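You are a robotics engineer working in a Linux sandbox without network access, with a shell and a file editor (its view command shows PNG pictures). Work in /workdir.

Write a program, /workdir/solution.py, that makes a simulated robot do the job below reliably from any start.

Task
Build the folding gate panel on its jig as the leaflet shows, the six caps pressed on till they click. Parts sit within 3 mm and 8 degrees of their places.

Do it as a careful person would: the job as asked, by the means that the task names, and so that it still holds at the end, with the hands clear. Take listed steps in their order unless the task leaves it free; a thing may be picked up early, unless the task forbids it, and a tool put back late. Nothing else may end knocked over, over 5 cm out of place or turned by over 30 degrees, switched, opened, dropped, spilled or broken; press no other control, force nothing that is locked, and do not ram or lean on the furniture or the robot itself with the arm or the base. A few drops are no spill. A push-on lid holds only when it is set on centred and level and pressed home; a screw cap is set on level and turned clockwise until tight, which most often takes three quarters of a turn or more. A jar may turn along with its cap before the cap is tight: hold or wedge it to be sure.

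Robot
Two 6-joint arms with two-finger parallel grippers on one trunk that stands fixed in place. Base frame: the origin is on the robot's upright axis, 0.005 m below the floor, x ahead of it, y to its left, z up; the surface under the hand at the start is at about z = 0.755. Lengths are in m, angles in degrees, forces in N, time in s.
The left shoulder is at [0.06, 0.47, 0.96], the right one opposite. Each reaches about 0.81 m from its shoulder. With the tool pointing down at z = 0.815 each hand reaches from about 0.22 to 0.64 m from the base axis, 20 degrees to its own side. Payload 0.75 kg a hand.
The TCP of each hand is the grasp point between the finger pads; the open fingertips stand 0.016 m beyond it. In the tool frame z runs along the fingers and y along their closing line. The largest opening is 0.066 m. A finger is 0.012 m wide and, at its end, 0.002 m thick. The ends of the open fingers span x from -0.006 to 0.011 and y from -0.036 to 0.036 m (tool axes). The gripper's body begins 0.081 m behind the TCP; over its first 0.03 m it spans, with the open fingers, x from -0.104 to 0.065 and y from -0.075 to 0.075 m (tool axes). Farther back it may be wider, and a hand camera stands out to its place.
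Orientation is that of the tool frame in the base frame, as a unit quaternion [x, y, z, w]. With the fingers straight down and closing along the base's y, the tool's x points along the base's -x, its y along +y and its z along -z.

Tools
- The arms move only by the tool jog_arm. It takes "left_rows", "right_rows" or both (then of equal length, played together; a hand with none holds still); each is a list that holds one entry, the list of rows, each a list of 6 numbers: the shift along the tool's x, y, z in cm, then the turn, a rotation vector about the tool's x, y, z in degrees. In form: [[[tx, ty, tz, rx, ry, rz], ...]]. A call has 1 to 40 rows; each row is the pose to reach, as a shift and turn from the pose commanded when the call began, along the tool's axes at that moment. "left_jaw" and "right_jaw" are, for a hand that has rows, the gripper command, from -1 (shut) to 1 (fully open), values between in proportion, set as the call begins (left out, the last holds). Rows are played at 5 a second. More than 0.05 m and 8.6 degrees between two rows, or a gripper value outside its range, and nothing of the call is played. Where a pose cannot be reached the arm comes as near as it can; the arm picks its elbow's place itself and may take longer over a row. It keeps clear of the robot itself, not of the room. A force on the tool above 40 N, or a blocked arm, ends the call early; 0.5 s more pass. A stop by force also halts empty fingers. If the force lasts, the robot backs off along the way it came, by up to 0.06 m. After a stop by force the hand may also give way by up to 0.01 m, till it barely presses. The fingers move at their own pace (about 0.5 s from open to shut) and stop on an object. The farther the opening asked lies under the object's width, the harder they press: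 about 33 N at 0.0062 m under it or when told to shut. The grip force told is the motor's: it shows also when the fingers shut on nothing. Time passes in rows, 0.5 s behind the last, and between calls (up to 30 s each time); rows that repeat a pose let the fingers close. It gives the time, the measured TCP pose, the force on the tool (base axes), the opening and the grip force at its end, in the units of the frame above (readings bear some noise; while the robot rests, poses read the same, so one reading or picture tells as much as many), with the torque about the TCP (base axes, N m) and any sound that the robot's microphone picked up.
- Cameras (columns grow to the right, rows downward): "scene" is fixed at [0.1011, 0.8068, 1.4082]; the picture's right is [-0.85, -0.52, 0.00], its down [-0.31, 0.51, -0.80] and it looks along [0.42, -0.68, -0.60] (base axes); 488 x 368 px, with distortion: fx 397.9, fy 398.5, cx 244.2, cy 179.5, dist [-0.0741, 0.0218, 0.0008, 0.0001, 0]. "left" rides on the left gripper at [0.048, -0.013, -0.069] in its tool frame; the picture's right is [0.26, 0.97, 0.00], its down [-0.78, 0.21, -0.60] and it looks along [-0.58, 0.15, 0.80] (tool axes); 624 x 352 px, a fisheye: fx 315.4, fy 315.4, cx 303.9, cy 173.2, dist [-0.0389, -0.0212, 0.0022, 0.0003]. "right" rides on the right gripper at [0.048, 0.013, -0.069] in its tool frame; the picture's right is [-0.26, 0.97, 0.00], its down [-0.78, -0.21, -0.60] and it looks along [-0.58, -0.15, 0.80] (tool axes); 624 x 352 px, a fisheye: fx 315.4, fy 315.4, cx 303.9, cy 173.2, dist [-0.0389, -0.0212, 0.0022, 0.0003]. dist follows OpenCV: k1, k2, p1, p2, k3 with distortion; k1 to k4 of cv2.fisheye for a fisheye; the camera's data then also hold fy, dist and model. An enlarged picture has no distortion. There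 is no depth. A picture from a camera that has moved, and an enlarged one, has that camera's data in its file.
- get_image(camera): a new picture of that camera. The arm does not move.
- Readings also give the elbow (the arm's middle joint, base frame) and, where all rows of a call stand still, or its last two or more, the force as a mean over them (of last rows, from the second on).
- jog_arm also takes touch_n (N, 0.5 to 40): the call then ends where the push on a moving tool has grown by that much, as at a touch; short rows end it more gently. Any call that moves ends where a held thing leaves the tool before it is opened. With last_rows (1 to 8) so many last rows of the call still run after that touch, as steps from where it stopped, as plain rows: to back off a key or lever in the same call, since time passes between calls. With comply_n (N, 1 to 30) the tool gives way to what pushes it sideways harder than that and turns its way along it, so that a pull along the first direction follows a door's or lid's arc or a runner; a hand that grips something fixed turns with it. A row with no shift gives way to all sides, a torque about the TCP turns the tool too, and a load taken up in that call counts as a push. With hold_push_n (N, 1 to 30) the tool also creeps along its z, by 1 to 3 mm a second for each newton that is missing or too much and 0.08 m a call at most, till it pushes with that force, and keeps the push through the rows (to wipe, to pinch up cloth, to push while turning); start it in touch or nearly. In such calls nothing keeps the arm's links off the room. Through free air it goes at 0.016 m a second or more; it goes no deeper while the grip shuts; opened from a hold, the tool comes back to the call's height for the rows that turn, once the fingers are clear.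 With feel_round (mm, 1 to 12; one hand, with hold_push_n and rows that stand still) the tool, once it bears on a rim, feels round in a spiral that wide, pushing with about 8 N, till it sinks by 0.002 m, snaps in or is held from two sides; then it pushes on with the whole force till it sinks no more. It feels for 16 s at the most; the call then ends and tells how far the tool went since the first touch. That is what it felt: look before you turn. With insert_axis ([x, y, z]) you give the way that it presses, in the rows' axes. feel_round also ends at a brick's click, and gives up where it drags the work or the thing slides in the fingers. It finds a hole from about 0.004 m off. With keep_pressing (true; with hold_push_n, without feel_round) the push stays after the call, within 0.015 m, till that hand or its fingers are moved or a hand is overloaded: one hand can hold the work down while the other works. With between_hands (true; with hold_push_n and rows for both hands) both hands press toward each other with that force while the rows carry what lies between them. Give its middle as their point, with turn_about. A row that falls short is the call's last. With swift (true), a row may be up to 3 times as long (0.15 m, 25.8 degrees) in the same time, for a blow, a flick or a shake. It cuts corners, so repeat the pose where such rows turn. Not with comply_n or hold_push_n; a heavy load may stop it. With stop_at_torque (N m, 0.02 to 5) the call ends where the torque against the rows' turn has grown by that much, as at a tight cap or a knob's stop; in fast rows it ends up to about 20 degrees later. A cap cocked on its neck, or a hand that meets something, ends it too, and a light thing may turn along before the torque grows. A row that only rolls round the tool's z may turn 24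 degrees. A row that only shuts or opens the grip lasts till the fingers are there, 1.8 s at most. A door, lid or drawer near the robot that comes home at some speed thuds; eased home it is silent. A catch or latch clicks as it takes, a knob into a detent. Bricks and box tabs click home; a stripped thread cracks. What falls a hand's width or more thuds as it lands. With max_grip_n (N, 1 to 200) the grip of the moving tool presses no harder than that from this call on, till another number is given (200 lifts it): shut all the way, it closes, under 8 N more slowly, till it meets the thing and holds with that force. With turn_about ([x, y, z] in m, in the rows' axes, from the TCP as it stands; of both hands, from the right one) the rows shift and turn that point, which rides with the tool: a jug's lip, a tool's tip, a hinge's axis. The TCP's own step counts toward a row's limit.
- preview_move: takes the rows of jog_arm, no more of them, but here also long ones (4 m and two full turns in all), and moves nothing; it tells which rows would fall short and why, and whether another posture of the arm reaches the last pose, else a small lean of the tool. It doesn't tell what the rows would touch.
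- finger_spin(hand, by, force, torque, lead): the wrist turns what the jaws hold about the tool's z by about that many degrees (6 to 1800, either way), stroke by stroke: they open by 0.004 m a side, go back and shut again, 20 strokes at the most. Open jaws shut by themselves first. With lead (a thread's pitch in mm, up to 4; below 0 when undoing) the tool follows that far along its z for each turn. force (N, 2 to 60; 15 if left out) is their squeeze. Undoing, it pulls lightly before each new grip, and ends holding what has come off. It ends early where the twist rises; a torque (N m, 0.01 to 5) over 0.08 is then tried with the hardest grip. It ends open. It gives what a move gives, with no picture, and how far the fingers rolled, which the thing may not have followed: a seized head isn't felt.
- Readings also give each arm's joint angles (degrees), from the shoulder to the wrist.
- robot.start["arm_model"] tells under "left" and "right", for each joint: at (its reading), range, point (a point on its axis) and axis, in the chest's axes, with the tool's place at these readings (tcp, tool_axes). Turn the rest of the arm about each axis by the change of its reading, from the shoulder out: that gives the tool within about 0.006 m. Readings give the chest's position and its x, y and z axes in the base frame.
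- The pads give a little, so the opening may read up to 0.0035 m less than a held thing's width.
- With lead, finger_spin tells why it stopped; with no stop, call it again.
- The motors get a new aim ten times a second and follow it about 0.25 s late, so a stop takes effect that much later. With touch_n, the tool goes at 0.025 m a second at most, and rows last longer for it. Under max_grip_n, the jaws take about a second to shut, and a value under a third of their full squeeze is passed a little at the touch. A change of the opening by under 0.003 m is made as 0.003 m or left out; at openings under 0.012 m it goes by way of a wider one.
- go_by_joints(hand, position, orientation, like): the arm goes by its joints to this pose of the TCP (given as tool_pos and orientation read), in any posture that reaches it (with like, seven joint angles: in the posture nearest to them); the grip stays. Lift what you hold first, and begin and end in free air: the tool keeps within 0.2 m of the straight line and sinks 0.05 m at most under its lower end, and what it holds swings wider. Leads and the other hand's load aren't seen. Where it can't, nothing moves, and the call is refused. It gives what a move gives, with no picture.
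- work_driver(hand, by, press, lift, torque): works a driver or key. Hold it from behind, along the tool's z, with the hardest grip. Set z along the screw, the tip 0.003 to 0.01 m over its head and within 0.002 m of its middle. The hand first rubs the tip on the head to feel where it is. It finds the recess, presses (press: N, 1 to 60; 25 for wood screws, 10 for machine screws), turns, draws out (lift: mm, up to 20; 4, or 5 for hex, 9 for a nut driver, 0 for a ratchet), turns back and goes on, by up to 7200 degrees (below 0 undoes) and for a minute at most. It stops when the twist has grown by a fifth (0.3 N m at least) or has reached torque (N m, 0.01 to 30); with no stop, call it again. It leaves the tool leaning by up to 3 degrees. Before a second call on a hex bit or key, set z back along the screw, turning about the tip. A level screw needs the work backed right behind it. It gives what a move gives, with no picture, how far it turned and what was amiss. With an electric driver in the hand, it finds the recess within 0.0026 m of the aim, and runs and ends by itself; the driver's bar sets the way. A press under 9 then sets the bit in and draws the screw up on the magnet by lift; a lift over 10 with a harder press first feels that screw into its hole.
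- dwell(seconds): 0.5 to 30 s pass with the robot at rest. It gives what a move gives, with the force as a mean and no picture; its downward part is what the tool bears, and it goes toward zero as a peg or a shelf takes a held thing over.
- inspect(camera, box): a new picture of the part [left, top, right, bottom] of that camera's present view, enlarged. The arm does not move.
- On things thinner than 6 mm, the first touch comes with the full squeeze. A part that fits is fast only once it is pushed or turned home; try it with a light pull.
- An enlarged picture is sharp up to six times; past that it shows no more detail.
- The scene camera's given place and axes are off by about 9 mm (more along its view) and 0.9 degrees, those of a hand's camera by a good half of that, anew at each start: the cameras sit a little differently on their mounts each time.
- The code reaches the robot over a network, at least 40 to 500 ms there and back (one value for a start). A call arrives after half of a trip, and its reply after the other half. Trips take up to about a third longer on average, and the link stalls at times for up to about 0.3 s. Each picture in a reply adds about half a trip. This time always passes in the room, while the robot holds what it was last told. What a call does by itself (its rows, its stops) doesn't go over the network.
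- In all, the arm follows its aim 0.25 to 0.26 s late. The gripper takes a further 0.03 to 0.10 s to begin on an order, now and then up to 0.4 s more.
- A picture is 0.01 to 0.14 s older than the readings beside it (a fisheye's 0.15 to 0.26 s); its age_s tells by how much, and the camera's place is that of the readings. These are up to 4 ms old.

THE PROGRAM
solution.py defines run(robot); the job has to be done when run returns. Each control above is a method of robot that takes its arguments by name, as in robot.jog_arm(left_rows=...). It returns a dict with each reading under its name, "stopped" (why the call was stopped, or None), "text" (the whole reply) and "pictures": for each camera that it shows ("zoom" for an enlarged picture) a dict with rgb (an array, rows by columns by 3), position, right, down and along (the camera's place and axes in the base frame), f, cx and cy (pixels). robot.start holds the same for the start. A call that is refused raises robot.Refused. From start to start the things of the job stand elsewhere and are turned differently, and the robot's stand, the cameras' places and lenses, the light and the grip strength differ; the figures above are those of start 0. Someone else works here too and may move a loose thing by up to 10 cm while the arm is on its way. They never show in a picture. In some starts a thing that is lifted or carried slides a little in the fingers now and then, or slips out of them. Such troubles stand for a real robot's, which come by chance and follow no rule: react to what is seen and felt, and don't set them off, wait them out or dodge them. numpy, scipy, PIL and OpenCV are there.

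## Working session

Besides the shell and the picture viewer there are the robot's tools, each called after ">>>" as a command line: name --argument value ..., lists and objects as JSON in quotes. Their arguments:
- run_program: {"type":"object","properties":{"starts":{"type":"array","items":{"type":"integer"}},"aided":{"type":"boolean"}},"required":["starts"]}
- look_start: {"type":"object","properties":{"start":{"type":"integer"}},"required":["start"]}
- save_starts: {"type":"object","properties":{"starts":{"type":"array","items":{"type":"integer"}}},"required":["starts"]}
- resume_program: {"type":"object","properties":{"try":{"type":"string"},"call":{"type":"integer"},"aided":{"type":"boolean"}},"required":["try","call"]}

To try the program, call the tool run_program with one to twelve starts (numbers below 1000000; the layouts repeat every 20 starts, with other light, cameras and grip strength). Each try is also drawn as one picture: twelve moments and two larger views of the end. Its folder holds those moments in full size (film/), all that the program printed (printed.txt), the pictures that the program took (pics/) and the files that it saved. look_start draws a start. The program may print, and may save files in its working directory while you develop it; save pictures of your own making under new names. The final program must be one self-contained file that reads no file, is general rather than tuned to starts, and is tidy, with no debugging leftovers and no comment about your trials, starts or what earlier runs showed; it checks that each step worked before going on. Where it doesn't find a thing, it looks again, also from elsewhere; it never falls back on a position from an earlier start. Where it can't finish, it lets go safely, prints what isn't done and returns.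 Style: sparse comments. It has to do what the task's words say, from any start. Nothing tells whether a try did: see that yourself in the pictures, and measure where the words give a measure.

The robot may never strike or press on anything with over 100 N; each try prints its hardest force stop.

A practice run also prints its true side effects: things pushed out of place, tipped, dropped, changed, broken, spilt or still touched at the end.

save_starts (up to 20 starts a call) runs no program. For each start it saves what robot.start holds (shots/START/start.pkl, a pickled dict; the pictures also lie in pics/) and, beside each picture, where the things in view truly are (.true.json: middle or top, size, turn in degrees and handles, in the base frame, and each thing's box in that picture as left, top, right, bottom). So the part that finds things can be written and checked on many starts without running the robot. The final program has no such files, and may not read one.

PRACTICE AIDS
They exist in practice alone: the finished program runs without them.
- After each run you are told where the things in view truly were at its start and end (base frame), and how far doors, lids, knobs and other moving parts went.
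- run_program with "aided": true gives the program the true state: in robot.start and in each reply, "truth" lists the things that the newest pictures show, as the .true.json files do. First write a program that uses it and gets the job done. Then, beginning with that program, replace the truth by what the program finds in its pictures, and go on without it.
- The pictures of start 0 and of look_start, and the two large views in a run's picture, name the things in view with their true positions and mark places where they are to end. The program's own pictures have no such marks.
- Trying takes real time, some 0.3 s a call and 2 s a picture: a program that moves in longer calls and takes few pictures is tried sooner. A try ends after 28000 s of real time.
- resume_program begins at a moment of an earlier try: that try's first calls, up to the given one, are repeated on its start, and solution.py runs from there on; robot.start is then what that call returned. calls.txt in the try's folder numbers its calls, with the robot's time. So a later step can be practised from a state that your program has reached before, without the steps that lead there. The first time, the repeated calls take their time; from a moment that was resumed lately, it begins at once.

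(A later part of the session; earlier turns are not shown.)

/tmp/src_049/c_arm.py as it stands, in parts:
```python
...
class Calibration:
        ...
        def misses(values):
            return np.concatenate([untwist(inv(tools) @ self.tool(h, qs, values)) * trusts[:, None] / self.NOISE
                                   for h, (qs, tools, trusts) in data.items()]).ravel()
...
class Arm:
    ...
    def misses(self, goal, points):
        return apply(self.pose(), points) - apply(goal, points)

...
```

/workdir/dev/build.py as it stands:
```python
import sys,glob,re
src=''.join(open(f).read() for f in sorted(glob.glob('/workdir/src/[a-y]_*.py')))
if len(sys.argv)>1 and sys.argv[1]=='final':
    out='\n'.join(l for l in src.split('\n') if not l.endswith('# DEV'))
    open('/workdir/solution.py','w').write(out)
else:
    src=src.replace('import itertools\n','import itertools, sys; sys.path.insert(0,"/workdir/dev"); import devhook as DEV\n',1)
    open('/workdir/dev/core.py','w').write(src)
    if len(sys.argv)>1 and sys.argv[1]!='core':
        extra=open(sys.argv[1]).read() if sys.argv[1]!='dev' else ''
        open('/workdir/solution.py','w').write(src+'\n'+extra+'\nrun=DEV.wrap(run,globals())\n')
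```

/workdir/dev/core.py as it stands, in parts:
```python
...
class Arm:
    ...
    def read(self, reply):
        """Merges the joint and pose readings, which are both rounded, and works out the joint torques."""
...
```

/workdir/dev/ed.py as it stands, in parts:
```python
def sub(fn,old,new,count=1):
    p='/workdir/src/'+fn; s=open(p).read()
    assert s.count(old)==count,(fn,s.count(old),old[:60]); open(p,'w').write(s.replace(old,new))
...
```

```bash
cd /workdir && cat src/c_arm.py
```

```text
# ---------------------------------------------------------------- arms

class Calibration:
    """Learns from the looks how the true tool poses follow from the joint readings."""

    # The map's place, then for each arm: joint offsets, sag, the shoulder's place and the tool's pose.
    SPREAD = np.r_[15, 15, 12, 2 * DEG, np.tile(np.r_[np.array([2.5, 2.5, 2.5, 4, 2.5, 2.5]) * DEG, [0.6 * DEG] * 4,
                                                       [2.0] * 6, [0.6 * DEG] * 3], 2)]
    NOISE = np.r_[[1.5] * 3, [0.3 * DEG] * 3]

    def __init__(self):
        self.values, self.covariance = np.zeros(len(self.SPREAD)), np.eye(len(self.SPREAD))
        self.looks = {hand: [] for hand in SIDE}

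    def terms(self, hand, values=None):
        v = self.SPREAD * (self.values if values is None else values)
        own = v[4:].reshape(2, -1)[list(SIDE).index(hand)]
        base = level(*(v[:3] + own[10:13] + [450, 0, 0]), v[3]) @ shift(-450.0)

        def bend(q):
            pitch = q[..., 1] + q[..., 2]
            load = [0 * pitch, 0.6 * (np.sin(q[..., 1] + 0.2) + np.cos(pitch)), np.cos(pitch),
                    np.sin(q[..., 3]) * np.sin(q[..., 4]) * np.cos(pitch),
                    np.cos(pitch + q[..., 4] * np.cos(q[..., 3])), 0 * pitch]
            return own[:6] + np.stack(load, -1) * np.r_[0, own[6:10], 0]
        return base, bend, twist(own[13:])

    def tool(self, hand, q, values=None):
        base, bend, tip = self.terms(hand, values)
        return base @ forward(hand, q + bend(q)) @ tip

    def joints(self, hand, tool):
        base, bend, tip = self.terms(hand)
        q = backward(hand, inv(base) @ tool @ inv(tip))
        return q - bend(q - bend(q - bend(q)))

    def learn(self, hand, q, tool, trust=1.0):
        looks = [look for look in self.looks[hand] if abs(look[0] - q).max() > 3 * DEG]
        self.looks[hand] = looks + [(q, tool, trust)]
        data = {h: [np.array(c) for c in zip(*looks)] for h, looks in self.looks.items() if looks}

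        def misses(values):
            return np.concatenate([untwist(inv(tools) @ self.tool(h, qs, values)) * trusts[:, None] / self.NOISE
                                   for h, (qs, tools, trusts) in data.items()]).ravel()
        for robust in (0, 0, 1):
            miss = misses(self.values)
            J = np.stack([misses(self.values + d) - miss for d in np.eye(len(self.values)) * 1e-4], -1) / 1e-4
            weight = 1 / (1 + robust * (miss / 2.5) ** 2)
            self.covariance = inv(np.eye(len(self.values)) + J.T @ (J * weight[:, None]))
            self.values = self.values - self.covariance @ (self.values + J.T @ (weight * miss))


class Friction:
    """A soft joint only follows its command once its torque reaches a limit. This learns the limits."""

    STIFFNESS = np.array([1.5, 3.0, 2.6, 0.55, 1.3, 0.6]) / DEG
    SAG = np.array([0, 0.9, 0.35, 0, 0, 0]) * DEG
    MEMORY = np.array([48, 6, 6, 6, 6, 6])

    def __init__(self):
        self.levels = np.array([[-0.3, -1.6, -1.0, -0.09, -0.29, -0.04], [0.3, 3.2, 1.3, 0.1, 0.29, 0.04]])
        self.counts = np.tile(self.MEMORY / 12, (2, 1))

    @staticmethod
    def load(q):
        return np.r_[1, 0.62 + 0.5 * np.sin(q[1] + 0.2), 1, 1, 1, 1]

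    def limits(self, q):
        """The torques at which the joints slide forward, and back."""
        return self.levels * self.load(q)

    def command(self, q, torque):
        return q - self.SAG * self.load(q) - torque / self.STIFFNESS

    def observe(self, q, torque, moved):
        level = torque / self.load(q)
        slid = np.array([moved > 0.15 * DEG, moved < -0.15 * DEG]) & (moved * (level - self.levels.mean(0)) < 0)
        self.counts = np.minimum(self.counts + slid, self.MEMORY)
        most = np.ptp(self.levels, axis=0) / 4
        self.levels += slid * np.clip(level - self.levels, -most, most) / self.counts


class Arm:
    def __init__(self, robot, hand, calibration):
        self.robot, self.hand, self.calibration = robot, hand, calibration
        self.correction = np.eye(4)
        self.friction = Friction()
        self.white = self.seen_at = self.held = self.hold = None
        self.clicked, self.width = False, 0.0
        self.read(robot.start)
        self.jaw = self.opening
        picture = robot.get_image(camera=hand)['pictures'][hand]
        camera = shift(*np.multiply(picture['position'], 1000))
        camera[:3, :3] = Rotation.from_matrix(np.c_[picture['right'], picture['down'], picture['along']]).as_matrix()
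        self.mount = inv(forward(hand, self.q)) @ camera

    def read(self, reply):
        """Merges the joint and pose readings, which are both rounded, and works out the joint torques."""
        j, s = reply[self.hand + '_joint angles'], -SIDE[self.hand]
        q = np.array([s * j[0], j[1], j[3] - 90, s * j[4], j[5], s * j[6]]) * DEG
        pose = shift(*np.multiply(reply[self.hand + '_tool_pos'], 1000))
        pose[:3, :3] = Rotation.from_quat(reply[self.hand + '_orientation']).as_matrix()
        weight = np.r_[[10.0] * 3, [1400.0] * 3]
        A = np.r_[jacobian(lambda x: forward(self.hand, x), q) * weight[:, None], 2000 * np.eye(6)]
        b = np.r_[untwist(inv(forward(self.hand, q)) @ pose) * weight, np.zeros(6)]
        self.q = q + np.linalg.lstsq(A, b, rcond=None)[0]
        force = reply.get(self.hand + '_mean force', reply[self.hand + '_wrist_force'])
        self.torque = self.torque_of([0, 0, -WRIST], force, reply[self.hand + '_ft_torque']) * [1, 1, 1, 1, 1, 0]
        self.opening = 1000 * reply[self.hand + '_gripper_width']
        self.reply = reply
        self.clicked |= any(sound in str(reply.get('heard')) for sound in ('snap', 'click'))

    def torque_of(self, point, force, moment=(0, 0, 0)):
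        """The joint torques for a load at a point of the tool."""
        axes = forward(self.hand, self.q)[:3, :3]
        J = jacobian(lambda x: forward(self.hand, x) @ shift(*point), self.q)
        return np.r_[force @ axes / 1000, moment @ axes] @ J

    @property
    def holding(self):
        return self.held and self.opening > self.width / 2

    @property
    def by_the_pin(self):
        return bool(self.held) and self.width < 9

    @property
    def command(self):
        return self.friction.command(self.q, self.torque)

    @property
    def play(self):
        """How far each command may go forward, and back, before the joint follows."""
        play = (self.torque - self.friction.limits(self.q)) / Friction.STIFFNESS
        return np.array([np.maximum(play[0], 0), np.minimum(play[1], 0)])

    @property
    def push(self):
        """How hard the tool bears down, in N."""
        return ((self.torque - self.friction.limits(self.q)[0])[1] / self.torque_of([0, 0, 0], [0, 0, 1])[1])

    def pose(self, q=None):
        return self.correction @ self.calibration.tool(self.hand, self.q if q is None else q)

    def joints(self, tool):
        return self.calibration.joints(self.hand, inv(self.correction) @ tool)

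    def room(self, tool):
        return joint_room(self.hand, self.joints(tool))

    def camera_doubt(self):
        """A square root of the covariance of the camera's pose."""
        known = self.calibration
        J = jacobian(lambda v: known.tool(self.hand, self.q, v) @ self.mount, known.values, 1e-4)
        moved = 1.0 if self.seen_at is None else np.clip(abs(self.q - self.seen_at).max() / (25 * DEG), 0.3, 1)
        return moved * np.linalg.cholesky(J @ known.covariance @ J.T + np.diag(known.NOISE ** 2))

    def found_at(self, camera, trust):
        tool = camera @ inv(self.mount)
        self.calibration.learn(self.hand, self.q, tool, trust)
        self.correction, self.seen_at = tool @ inv(self.calibration.tool(self.hand, self.q)), self.q

    def views(self, *boxes):
        pictures = [self.robot.inspect(camera=self.hand, box=box)['pictures']['zoom'] for box in boxes]
        if self.white is None:
            self.white = white_of(pictures[-1]['rgb'])
        return [View(picture, self.white) for picture in pictures]

    def jog(self, aims, free=True, origin=None):
        """Plays commanded poses as rows. The last step is eased out, and its end is held for a steady force reading."""
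        aims = np.r_[[forward(self.hand, self.command if origin is None else origin)], aims]
        last = untwist(inv(aims[-1]) @ aims[-2])
        ending = [aims[-1] @ twist(share * last) for share in (0.55, 0.2, 0, 0, 0)[2 * int(norm(last) < 1e-6):]]
        rows = untwist(inv(aims[0]) @ np.r_[aims[1:-1], ending]) * np.r_[[0.1] * 3, [1 / DEG] * 3]
        before, waist = self.q, self.torque[0]
        try:
            self.read(self.robot.jog_arm(**{self.hand + '_rows': [rows.round(5).tolist()],
                                            self.hand + '_jaw': float(np.clip(self.jaw / 33 - 1, -1, 1))}))
        except self.robot.Refused as refusal:
            raise Trouble(f'the {self.hand} arm refused: {refusal}')
        stopped = self.reply['stopped']
        if stopped:
            self.read(self.robot.dwell(seconds=1.0))
        if self.held and not self.holding:
            raise Trouble(f'the {self.held.kind} slipped out')
        if stopped:
            raise Trouble(stopped.split(';')[0])
        if free:
            self.friction.observe(self.q, self.torque, self.q - before)
        # The waist's torque reads noisily, but it can be foretold from the commands.
        for step in np.diff(backward(self.hand, aims)[:, 0]):
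            waist = np.clip(waist - step * Friction.STIFFNESS[0], *self.friction.levels[:, 0])
        if abs(waist - self.torque[0]) < 0.45:
            self.torque[0] += 0.7 * (waist - self.torque[0])

    def swing(self, stops):
        """Goes through free air by the joints."""
        ends = [self.friction.command(b, np.where(b > a, *self.friction.limits(b)))
                for a, b in zip([self.q, *stops], stops)]
        commands = []
        for a, b in zip([self.command, *ends], ends):
            poses = forward(self.hand, np.linspace(a, b, 21))
            steps = untwist(inv(poses[:-1]) @ poses[1:]).reshape(-1, 2, 3)
            count = np.ceil((60 if self.by_the_pin else 20) * (norm(steps, axis=2) / [35, 7 * DEG]).max() + 0.01)
            commands += list(np.linspace(a, b, int(count) + 1)[1:])
        for part in np.array_split(commands, np.ceil(len(commands) / 36)):
            self.jog(forward(self.hand, part))
            if abs(self.command - part[-1]).max() > 8 * DEG:
                raise Trouble(f'the {self.hand} arm cannot get there')

    def glide(self, goal, step=20.0, poised=False):
        """Moves the tool in a straight line, taking up the play of each joint first; if poised, also for going down."""
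        start = self.pose()
        way = untwist(inv(start) @ goal)
        count = int(np.clip(np.ceil(max(norm(way[:3]) / step, norm(way[3:]) / (4 * DEG))), 1, 30))
        path = self.joints(np.array([start @ twist(way * k / count) for k in range(count + 1)]))
        room = joint_room(self.hand, path)
        if room[1:].min() < min(-4 * DEG, max(room[0], -20 * DEG) - 2 * DEG):
            raise Trouble(f'the {self.hand} arm cannot reach there')
        torque, states = np.clip(self.torque, *self.friction.limits(self.q)), []
        for a, b in zip(path, path[1:]):
            torque = np.where(abs(b - a) < 0.03 * DEG, torque, np.where(b > a, *self.friction.limits(b)))
            states += [(b, torque)] if states else [(a, torque), (b, torque)]
        if poised:
            states.append((b, np.r_[torque[0], min(torque[1], 0.8 * self.friction.limits(b)[0, 1]), torque[2:]]))
        commands = np.array([self.friction.command(*state) for state in states])
        easing = np.linspace(self.command, commands[0], 2 + int(abs(self.command - commands[0]).max() / (2 * DEG)))
        self.jog(forward(self.hand, np.r_[easing[1:-1], commands]))

    def press(self, point, limit, deepest):
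        """Makes a touching point of the tool bear down ever harder. Tells if a click came, and how far it sank."""
        first = command = self.command
        start, force = apply(self.pose(), point), np.zeros(3)
        earlier, self.clicked = self.clicked, False
        for _ in range(20):
            load = np.r_[-0.3 * force[:2], min(limit / 11, 0.6 * (limit + 2.5 - norm(force)))]
            step = -self.torque_of(point, load) / Friction.STIFFNESS
            try:
                self.jog(forward(self.hand, command + [[0.5], [1.0]] * step), False, command)
            except Trouble:
                if self.clicked:
                    return True, SNAP
                raise
            command, force = command + step, np.array(self.reply[self.hand + '_mean force'])
            moved = apply(self.pose(), point) - start
            DEV.say('  PRESS', moved, force)  # DEV
            if self.clicked or norm(force) > limit or norm(moved[:2]) > 4.5 or -moved[2] > deepest:
                break
        clicked, self.clicked = self.clicked, self.clicked or earlier
        self.jog(forward(self.hand, np.linspace(command, first, 7)[1:]), False, command)
        return clicked, -moved[2]

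    def misses(self, goal, points):
        return apply(self.pose(), points) - apply(goal, points)

    def best_shift(self, goal, points, upward=0.4):
        """The shift of the command that brings some tool points nearest to their goal, and how near."""
        weight = np.array([1, 1, upward]) / np.sqrt(len(points))
        miss = (self.misses(goal, points) * weight).ravel()
        moved = apply(self.pose(self.q + 1e-5 * np.eye(6)), points) - apply(self.pose(), points)
        slopes = (moved * weight).reshape(6, -1) / 1e-5
        turns = inv(jacobian(lambda x: forward(self.hand, x), self.command))[:, :3]
        per_joint = inv(turns[:3])
        wanted = -np.linalg.lstsq(slopes.T @ turns @ per_joint, miss, rcond=None)[0]
        play = self.play

        def cost(changes, plays):
            change = (changes @ (turns @ per_joint).T)[:, None]
            taken_up = np.clip(change, plays[:, 1], plays[:, 0])
            unready = 50 * (plays[:, 0, 1] - taken_up[..., 1])
            return (((miss + (change - taken_up) @ slopes) ** 2).sum(-1) + unready ** 2).mean(-1)
        lattice = np.stack(np.meshgrid(*[np.linspace(-1, 1, 41)] * 3), -1).reshape(-1, 3)
        changes = wanted + play[:, :3].mean(0) + lattice * (0.9 * np.ptp(play[:, :3], axis=0) + 0.1 * DEG)
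        plain = cost(changes, play[None])
        few = np.argsort(plain)[:3000]
        errors = np.random.default_rng(0).normal(0, 0.05 * DEG, (8, 1, 6))
        total = plain[few] + cost(changes[few], play + np.r_[errors, -errors]) + 0.1 * norm(changes[few] / DEG, axis=1)
        best = few[total.argmin()]
        return per_joint @ changes[best], np.sqrt(plain[best])

    def nudge(self, by, free=True):
        shifts = np.linspace(0, by, 2 + int(norm(by) / 6))[1:]
        self.jog(forward(self.hand, self.command) @ shift(*shifts.T), free)

    def settle(self, goal, points, within, height=1.5, tries=10):
        """Corrects till the points are that near their goal. Plain shifts are more exact than moves that turn."""
        nudges = 0
        for _ in range(tries):
            miss = self.misses(goal, points)
            DEV.event('settle', miss=miss)  # DEV
            if self.push > 4:
                break
            if (norm(miss[:, :2], axis=1).max() < within and abs(miss[:, 2].mean()) < height
                    and np.ptp(miss[:, 2]) < 2 * height):
                return True
            by, left = self.best_shift(goal, points, min(0.4, within / height))
            if left < 0.9 * within and nudges < 3:
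                DEV.event('nudge', left=left)  # DEV
                self.nudge(by)
                nudges += 1
            else:
                DEV.event('glide')  # DEV
                self.glide(raised(goal, 0.5 * height), poised=True)
                nudges = 0
            within *= 1.04
        return False

    def set_jaw(self, opening, rows=1):
        self.jaw = opening
        self.jog(forward(self.hand, np.tile(self.command, (rows, 1))), free=False)


def tool_pose(x, y, z, heading, tilt):
    """A tool pose with the camera's side toward `heading` and the fingers leaning that way by `tilt`."""
    return level(x, y, z, heading) @ spin('x', np.pi) @ spin('y', tilt)
```

```bash
cd /workdir && sed -n 108,250p src/f_task.py
```

```text
                arm.nudge(arm.best_shift(goal(-1.2), TIPS, 1.0)[0], free=False)
            miss = arm.misses(goal(0.0), TIPS)[0]
            DEV.say('TAKE miss', miss, 'push', arm.push, 'lift', lift)  # DEV
            if norm(miss[:2]) < 2.8 and miss[2] < 2 + attempt:
                break
        else:
            raise Trouble(f'the fingers do not get round the {kind}')
        hold = inv(arm.pose()) @ part.pose @ stance
        arm.set_jaw(0.0, rows=2)
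        thin = by_the_pin(grip) or kind == 'spacer' and abs(grip[2, 1]) > 0.5
        if not (1.5 < arm.opening < 8 if thin else 10 < arm.opening < 19):
            self.lose(part)
            raise Trouble(f'the fingers missed the {kind}')
        if kind == 'post' and 10 < arm.opening < 14.2 and not part.toppled:
            self.let_go(arm)
            self.find(arm, part, 2)
            self.sort_post(arm, *arm.views(WIDE), part)
            raise Trouble('the post lies on its side')
        arm.held, arm.width, part.rides = part, arm.opening, True
        arm.hold = shift(y=-apply(hold @ grip, TIPS[0])[1]) @ hold
        part.moves += 1

    def take(self, part, arm, grip):
        self.grasp(part, arm, grip)
        self.rise(arm, 40.0, 8)
        if not self.follow(arm, part, 2):
            raise Trouble(f'the {part.kind} is not to be made out in the fingers')
        part.failures -= 1

    def above(self, arm, tool, height):
        heights = np.arange(height, 25, -5.0)
        tools = raised(tool, heights)
        return tools[np.minimum(arm.room(tools), 0).argmax()]

    def put(self, arm, seat, mouth=0.0, guides=()):
        """Brings the held part to its seat, where the guides begin to lead it `mouth` mm higher up."""
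        part = arm.held
        turns, extra = stances(part.kind)
        tools = seat() @ turns @ inv(arm.hold)
        cost, lifts = Space(self, part).rate(arm, tools, MOST_DROP[family(part.kind)] + 4, spare=2 * DEG)
        best = np.argmin(cost + extra + 0.1 * np.nan_to_num(abs(arm.joints(tools) - arm.q).max(1)))
        if not np.isfinite(cost[best]):
            raise Trouble(f'the {part.kind} cannot be set down as it is held')
        lowest = lifts[best] + SNAP * (part.kind == 'cap' and mouth > 0)
        aside, depth = np.zeros(2), np.clip(mouth - lowest - 1, 5, 8)

        def goal(height):
            return shift(*aside, height) @ seat() @ turns[best] @ inv(arm.hold), apply(arm.hold, key_points(part.kind))

        def lower(*heights):
            for height in heights + heights[-1:]:
                if arm.push < (5 if part.kind == 'cap' and guides else 2) and arm.misses(*goal(height))[:, 2].min() > 1:
                    arm.nudge(arm.best_shift(*goal(height))[0], free=False)
                    DEV.say('  DOWN %.1f' % height, arm.misses(*goal(height)).ravel(), 'push', arm.push)  # DEV

        def entered():
            self.follow(arm, part, 1)
            DEV.say('SEEN', arm.misses(*goal(mouth)).ravel())  # DEV
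            return arm.misses(*goal(mouth))[:, 2].max() < -0.45 * depth

        def slide_in():
            """Slides a post whose one end is in its nest toward that end."""
            nonlocal aside
            misses = arm.misses(*goal(0.0))
            low, high = np.argsort(misses[:, 2])
            if misses[high, 2] - misses[low, 2] < 2:
                return False
            toward = (low - high) * part.pose[:2, 1]
            aside = toward * np.clip((misses[low, :2] + aside) @ toward + 2.5, 1.0, 4.5)
            tool, ends = goal(0.5)
            arm.nudge(arm.best_shift(tool, np.array([ends[high], ends.mean(0)]))[0], free=False)
            DEV.say('  SLIDE', aside, arm.misses(*goal(0.5)).ravel(), 'push', arm.push)  # DEV
            return True
        approach = goal(0.0)[0]
        ahead = approach[:2, 0] / norm(approach[:2, 0])
        if guides and not is_bar(part.kind) and approach[2, 0] > 0.2:
            approach = shift(*-22 * ahead) @ approach
        self.travel(arm, self.above(arm, approach, 60))
        for guide in guides:
            guide.loosen(3 if not guide.slot else 0.2 if is_bar(part.kind) else 0.6)
        self.follow(arm, part, 1.5)
        if self.jig.astray:
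            raise Trouble('the jig is not where it should be')
        DEV.say('  guides', *[untwist(inv(self.jig.pose) @ g.pose)[:2] for g in guides])  # DEV
        arm.clicked = False
        aims = (SEARCH + [0.4 * (not is_bar(part.kind)), 0]) @ spin('z', np.pi + arm.q[0])[:2, :2].T
        for aside in aims - 0.9 * ahead * (part.kind == 'post'):
            top = max(mouth, lifts[best])
            arm.glide(goal(top + 7)[0], 12, poised=True)
            self.follow(arm, part, 1)
            arm.settle(*goal(top + 3), 0.7 if guides else 0.9 if mouth else 2.5)
            DEV.say('SETTLED', arm.misses(*goal(top + 3)).ravel(), 'play %.2f' % (arm.play[0, 1] / DEG))  # DEV
            if not mouth:
                break
            if not is_bar(part.kind):
                lower(mouth + 0.5)
            lower(mouth - 1.8, mouth - depth)
            if arm.clicked or entered() or not guides and any(slide_in() and entered() for _ in range(3)):
                break
            arm.glide(raised(arm.pose(), 6.0), 6)
        else:
            raise Trouble(f'the {part.kind} does not go on')
        lower(*np.arange(lowest - 0.5, max(mouth - depth - 2, lowest), 6)[::-1])

    def lay(self, arm, pose):
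        """Lays the held part down, to be taken again."""
        part = arm.held
        self.put(arm, lambda: pose)
        self.let_go(arm)
        part.pose = pose @ inv(LEANING) if 0.7 < pose[2, 2] < 0.99 else pose
        self.find(arm, part, 2)

    def in_place(self, arm, slot, part, strict=False):
        """Whether a look shows a part at its seat. If not, the part is left where it seemed to be."""
        part.pose = seat = raised(self.seat(slot), SNAP * (part.kind == 'cap' and not slot.done))
        for body in (part, *self.guides(slot)):
            body.loosen(0.6)
        views = arm.views(WIDE, NARROW)
        seen = self.look(arm, 4, views) and max(part.match, self.coloured(arm, views[1], part)) > 0.55
        off = apply(inv(seat) @ part.pose, key_points(part.kind)) - key_points(part.kind)
        DEV.say('PUT %.2f %.2f/%.0f col %.2f' % (part.match, part.detail, part.edges, self.coloured(arm, views[1], part)), off[:, :2].ravel())  # DEV
        if is_bar(part.kind) and min(part.match, part.detail) < 0.7:
            trials = [Body(part.kind, seat @ pose).loosen(2) for pose in perches(part.kind, slot.mouth)]
            wrong = self.try_out(arm, views, trials, 6, part, lambda body: -0.04 if strict else 0.05)
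            if wrong:
                part.pose, part.match = wrong.pose, wrong.match
            if wrong or part.detail < 0.25:
                return False
        return seen and abs(off).max() < 3.5

    def confirm(self, arm, slot, part):
        """Makes sure, if need be from elsewhere, that a part sits where it should."""
        for turn in (None, 0.0, 0.8):
            if turn is not None:
                self.hover(arm, self.seat(slot)[:3, 3], 200, turn)
            if self.in_place(arm, slot, part, strict=not turn):
                return
        if part.slot or part.match < 0.5:
            self.lose(part)
        raise Trouble(f'the {part.kind} does not lie as it should')

    def let_go(self, arm, opening=OPEN):
        if arm.held:
```

```bash
cd /workdir && diff -r /tmp/src_049 src; cat dev/ed.py; cat dev/lg.sh; cat dev/verify.py
```

```text
diff -r /tmp/src_049/a_geo.py src/a_geo.py
1a2
> import copy
diff -r /tmp/src_049/d_map.py src/d_map.py
193,194c193,196
<         trials = []
<         for aside in [(0, 0, 0), *turned([(10, 0)])[::3]]:
---
>         view, trials = copy.copy(view), []
>         # Dark wood differs from the fingers by little but its colour.
>         view.image = view.image + 3 * np.maximum(view.image[..., :1] - view.image[..., 2:], 0)
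>         for z, (x, y, _) in itertools.product((0, -9, 9), [(0, 0, 0), *turned([(10, 0)])[::3]]):
196c198
<             camera = fit([hand], hand.pose @ arm.mount @ shift(*aside), np.diag([4] * 3 + [0.004] * 3), [view], 12)
---
>             camera = fit([hand], hand.pose @ arm.mount @ shift(x, y, z), np.diag([4] * 3 + [0.004] * 3), [view], 12)
200c202
<         if match > 0.6:
---
>         if match > 0.75:
202c204
<         return match > 0.6
---
>         return match > 0.75
def sub(fn,old,new,count=1):
    p='/workdir/src/'+fn; s=open(p).read()
    assert s.count(old)==count,(fn,s.count(old),old[:60]); open(p,'w').write(s.replace(old,new))
def between(fn,start,end,new):
    p='/workdir/src/'+fn; s=open(p).read(); assert s.count(start)==1,(fn,s.count(start),start)
    a=s.index(start); b=s.index(end,a+1) if end else len(s); open(p,'w').write(s[:a]+new+s[b:])
#!/bin/bash
# lg RUN from to [all]
awk -v a=$2 -v b=$3 '{n=substr($1,2)+0; if(n>=a&&n<=b)print}' /workdir/runs/$1/dev.txt | { if [ -z "$4" ]; then grep -v " look "; else cat; fi; } | sed 's/  */ /g; s/\[ /[/g; s/ \]/]/g; s/^\[\([0-9]*\) [0-9]*s\]/\1/' | cut -c1-${W:-130}
import sys,glob,pickle
import numpy as np
want={'gate post':[(x,0,19) for x in(-125,0,125)],'riveted slat':[(x,0,22.5) for x in(-62.5,62.5)],'plain slat':[(x,0,23.5) for x in(-62.5,62.5)],
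 'brass spacer':[(-125,85,19.5),(125,-85,19.5),(-125,-85,23.5),(125,85,23.5)],'press cap':[(x,y,32.6) for x in(-125,0,125) for y in(-85,85)]}
for d in sorted(glob.glob('/workdir/runs/%s*'%sys.argv[1])):
    L,E=pickle.load(open(d+'/log.pkl','rb')); last={}; jig=None
    for c,(n,k,r) in enumerate(L):
        T=(r or {}).get('truth') or []
        jig=next((t for t in T if t['name']=='gate jig'),jig)
        if not jig: continue
        a=np.radians(jig['yaw']); Rm=np.array([[np.cos(a),np.sin(a),0],[-np.sin(a),np.cos(a),0],[0,0,1]])
        for t in T:
            for w in want.get(t['name'],[]):
                e=Rm@(np.subtract(t['centre'],jig['centre'])*1000)-w
                if np.hypot(*e[:2])<10: last[t['name'],w]=(c,e)
    n=sum(map(len,want.values()))
    print(d[14:],'%d/%d'%(len(last),n),'xy %.1f'%max(np.hypot(*e[:2]) for c,e in last.values()),'z',[(k[0][:7],c,round(e[2],1)) for k,(c,e) in last.items() if abs(e[2])>1.05],len(L))
```

```bash
cd /workdir && cat > /tmp/ps.py <<'E'
import glob,re,numpy as np
res=[]
for f in sorted(glob.glob('runs/04[6-9]*/dev.txt')+glob.glob('runs/051*/dev.txt')):
    seq=[];
    L=open(f).read().split('\n')
    for i,l in enumerate(L):
        if 'PRESS' in l:
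            v=[float(x) for x in re.findall(r'-?\d+\.?\d*',l.split('PRESS')[1])]
            seq.append(v)
        elif seq and 'heard' not in l and ' look ' not in l:
            s=np.array(seq); ok='DONE' in l
            res.append((f[5:21],ok,np.hypot(s[:,0],s[:,1]).max(),-s[-1,2],np.linalg.norm(s[-1,3:6]),l[:70])); seq=[]
ok=[r for r in res if r[1]]
print(len(ok),np.percentile([r[2] for r in ok],[50,90,95,99,100]))
print(sorted(round(r[2],1) for r in ok)[-20:])
bad=[r for r in res if not r[1]]
print(len(bad))
for r in bad: print(r[0],'%.1f %.1f %.0f'%r[2:5],r[5])
E
python /tmp/ps.py | head -70
```

```text
205 [0.63007936 1.20788689 1.38419471 2.25434344 2.96516441]
[np.float64(1.2), np.float64(1.2), np.float64(1.2), np.float64(1.3), np.float64(1.3), np.float64(1.3), np.float64(1.3), np.float64(1.3), np.float64(1.3), np.float64(1.4), np.float64(1.4), np.float64(1.4), np.float64(1.4), np.float64(1.5), np.float64(1.6), np.float64(1.9), np.float64(1.9), np.float64(2.3), np.float64(2.9), np.float64(3.0)]
32
046_start40007/d 0.9 4.7 12 [746 1424s] PUT 0.99 0.95/80 col 0.88 [0.5  0.15]
046_start40007/d 0.4 1.2 19 [757 1446s] PLAN cap right tilt 40 off 3 cost 7.62 
046_start40008/d 1.8 4.7 29 [659 1173s] PUT 0.63 0.45/114 col 0.75 [-0.26 -0.27]
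046_start40008/d 1.7 1.4 32 [674 1206s] PLAN cap right tilt 27 off 3 cost 6.21 
046_start40014/d 1.0 2.1 33 [627 1136s]   load 0.92 0.85/106 w 14.1 [-0.22  0.25  0.27  0.69  0.01
046_start40014/d 0.4 0.9 36 [652 1174s]   retry 0.78 0.63 0.86 0.82 2 [-0.11 -0.06 -1.25]
046_start40014/d 2.2 4.8 8 [676 1211s] PUT 0.62 0.58/103 col 0.86 [-0.38 -0.48]
046_start40014/d 1.5 2.1 29 [690 1236s] PLAN cap right tilt 27 off 3 cost 6.1 
046_start40014/d 1.6 3.3 37 [856 1507s] PUT 0.97 0.93/114 col 0.91 [0.19 0.89]
046_start40014/d 0.7 1.5 23 [867 1528s] PLAN cap right tilt 27 off 3 cost 6.1 
046_start40014/d 0.6 3.0 33 [914 1599s]   retry 0.73 0.45 0.89 0.77 0 [-0.03 -0.   -0.47]
046_start40014/d 0.6 2.6 33 [937 1633s]   retry 0.63 0.24 0.76 0.5 3 [0.08 0.41 1.79]
046_start40014/d 0.7 0.4 33 [961 1671s] PUT 0.98 0.95/107 col 0.91 [ 0.94 -0.04]
046_start40014/d 1.4 2.0 30 
047_start30013/d 1.1 4.2 32 [613 1166s] PUT 0.76 0.55/115 col 0.89 [-0.87 -0.43]
047_start30013/d 1.8 1.3 22 [628 1201s] PLAN cap right tilt 40 off 3 cost 6.83 
047_start30013/d 1.2 4.5 34 [812 1539s] PUT 0.99 0.95/112 col 0.93 [-0.13  0.3 ]
047_start30013/d 0.3 1.6 22 [823 1559s] PLAN cap right tilt 27 off 3 cost 6.11 
047_start50000/d 1.0 3.0 32 [747 1198s]   retry 0.62 0.40 0.69 0.67 0 [ 0.01 -0.92  0.43]
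047_start50000/d 0.7 3.1 31 [773 1235s]   retry 0.70 0.56 0.72 0.58 1 [-0.01 -0.01  0.04]
047_start50000/d 0.9 3.2 32 [802 1278s] PUT 0.88 0.81/114 col 0.84 [ 0.23 -0.35]
047_start50000/d 1.7 1.9 23 [814 1298s] PLAN cap right tilt 35 off 4 cost 6.38 
047_start50002/d 1.1 3.5 34 [761 1326s] PUT 0.89 0.85/124 col 0.79 [0.05 0.14]
047_start50002/d 1.3 1.6 27 [773 1349s] PLAN cap right tilt 35 off 4 cost 6.23 
047_start50002/d 1.6 4.1 31 [922 1591s] PUT 0.99 0.97/129 col 0.80 [-0.07 -0.12]
047_start50002/d 1.5 1.2 32 [935 1613s] STOPPED stopped in row 5 (right hand): the force on the to
051_start700120/ 1.5 3.8 33 [673 1300s] PUT 0.86 0.81/102 col 0.89 [-0.04 -0.05]
051_start700120/ 1.3 1.9 34 [687 1328s] PLAN cap right tilt 27 off 3 cost 9.15 rest [-62.5  -66.67
051_start700120/ 1.4 2.3 31 [802 1548s]   jig 0.76 0.42 -> 0.83 0.65 [-0.38 -1.75  0.02]
051_start700120/ 0.3 1.8 34 [827 1591s]   jig 0.75 0.39 -> 0.83 0.64 [-0.76 -1.88  0.07]
051_start700120/ 0.5 1.6 35 [856 1643s] PUT 0.75 0.53/97 col 0.88 [0.22 1.02]
051_start700120/ 7.7 4.1 14 [870 1671s] TROUBLE the cap did not click
```

```bash
cd /workdir && python - <<'E'
import sys; sys.path.insert(0,'dev')
from ed import *
sub('c_arm.py',"norm(moved[:2]) > 4.5","norm(moved[:2]) > 3.3")
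sub('f_task.py',"if misses[high, 2] - misses[low, 2] < 2:","if misses[high, 2] - misses[low, 2] < 2 or arm.push > 6:")
E
python dev/build.py dev && python dev/undef.py solution.py; cp -r src /tmp/src_052; df -h /workdir | tail -1; du -sh runs
```

```text
unused [] []
/dev/vda        252G   13G   69G  16% /
11G	runs
```

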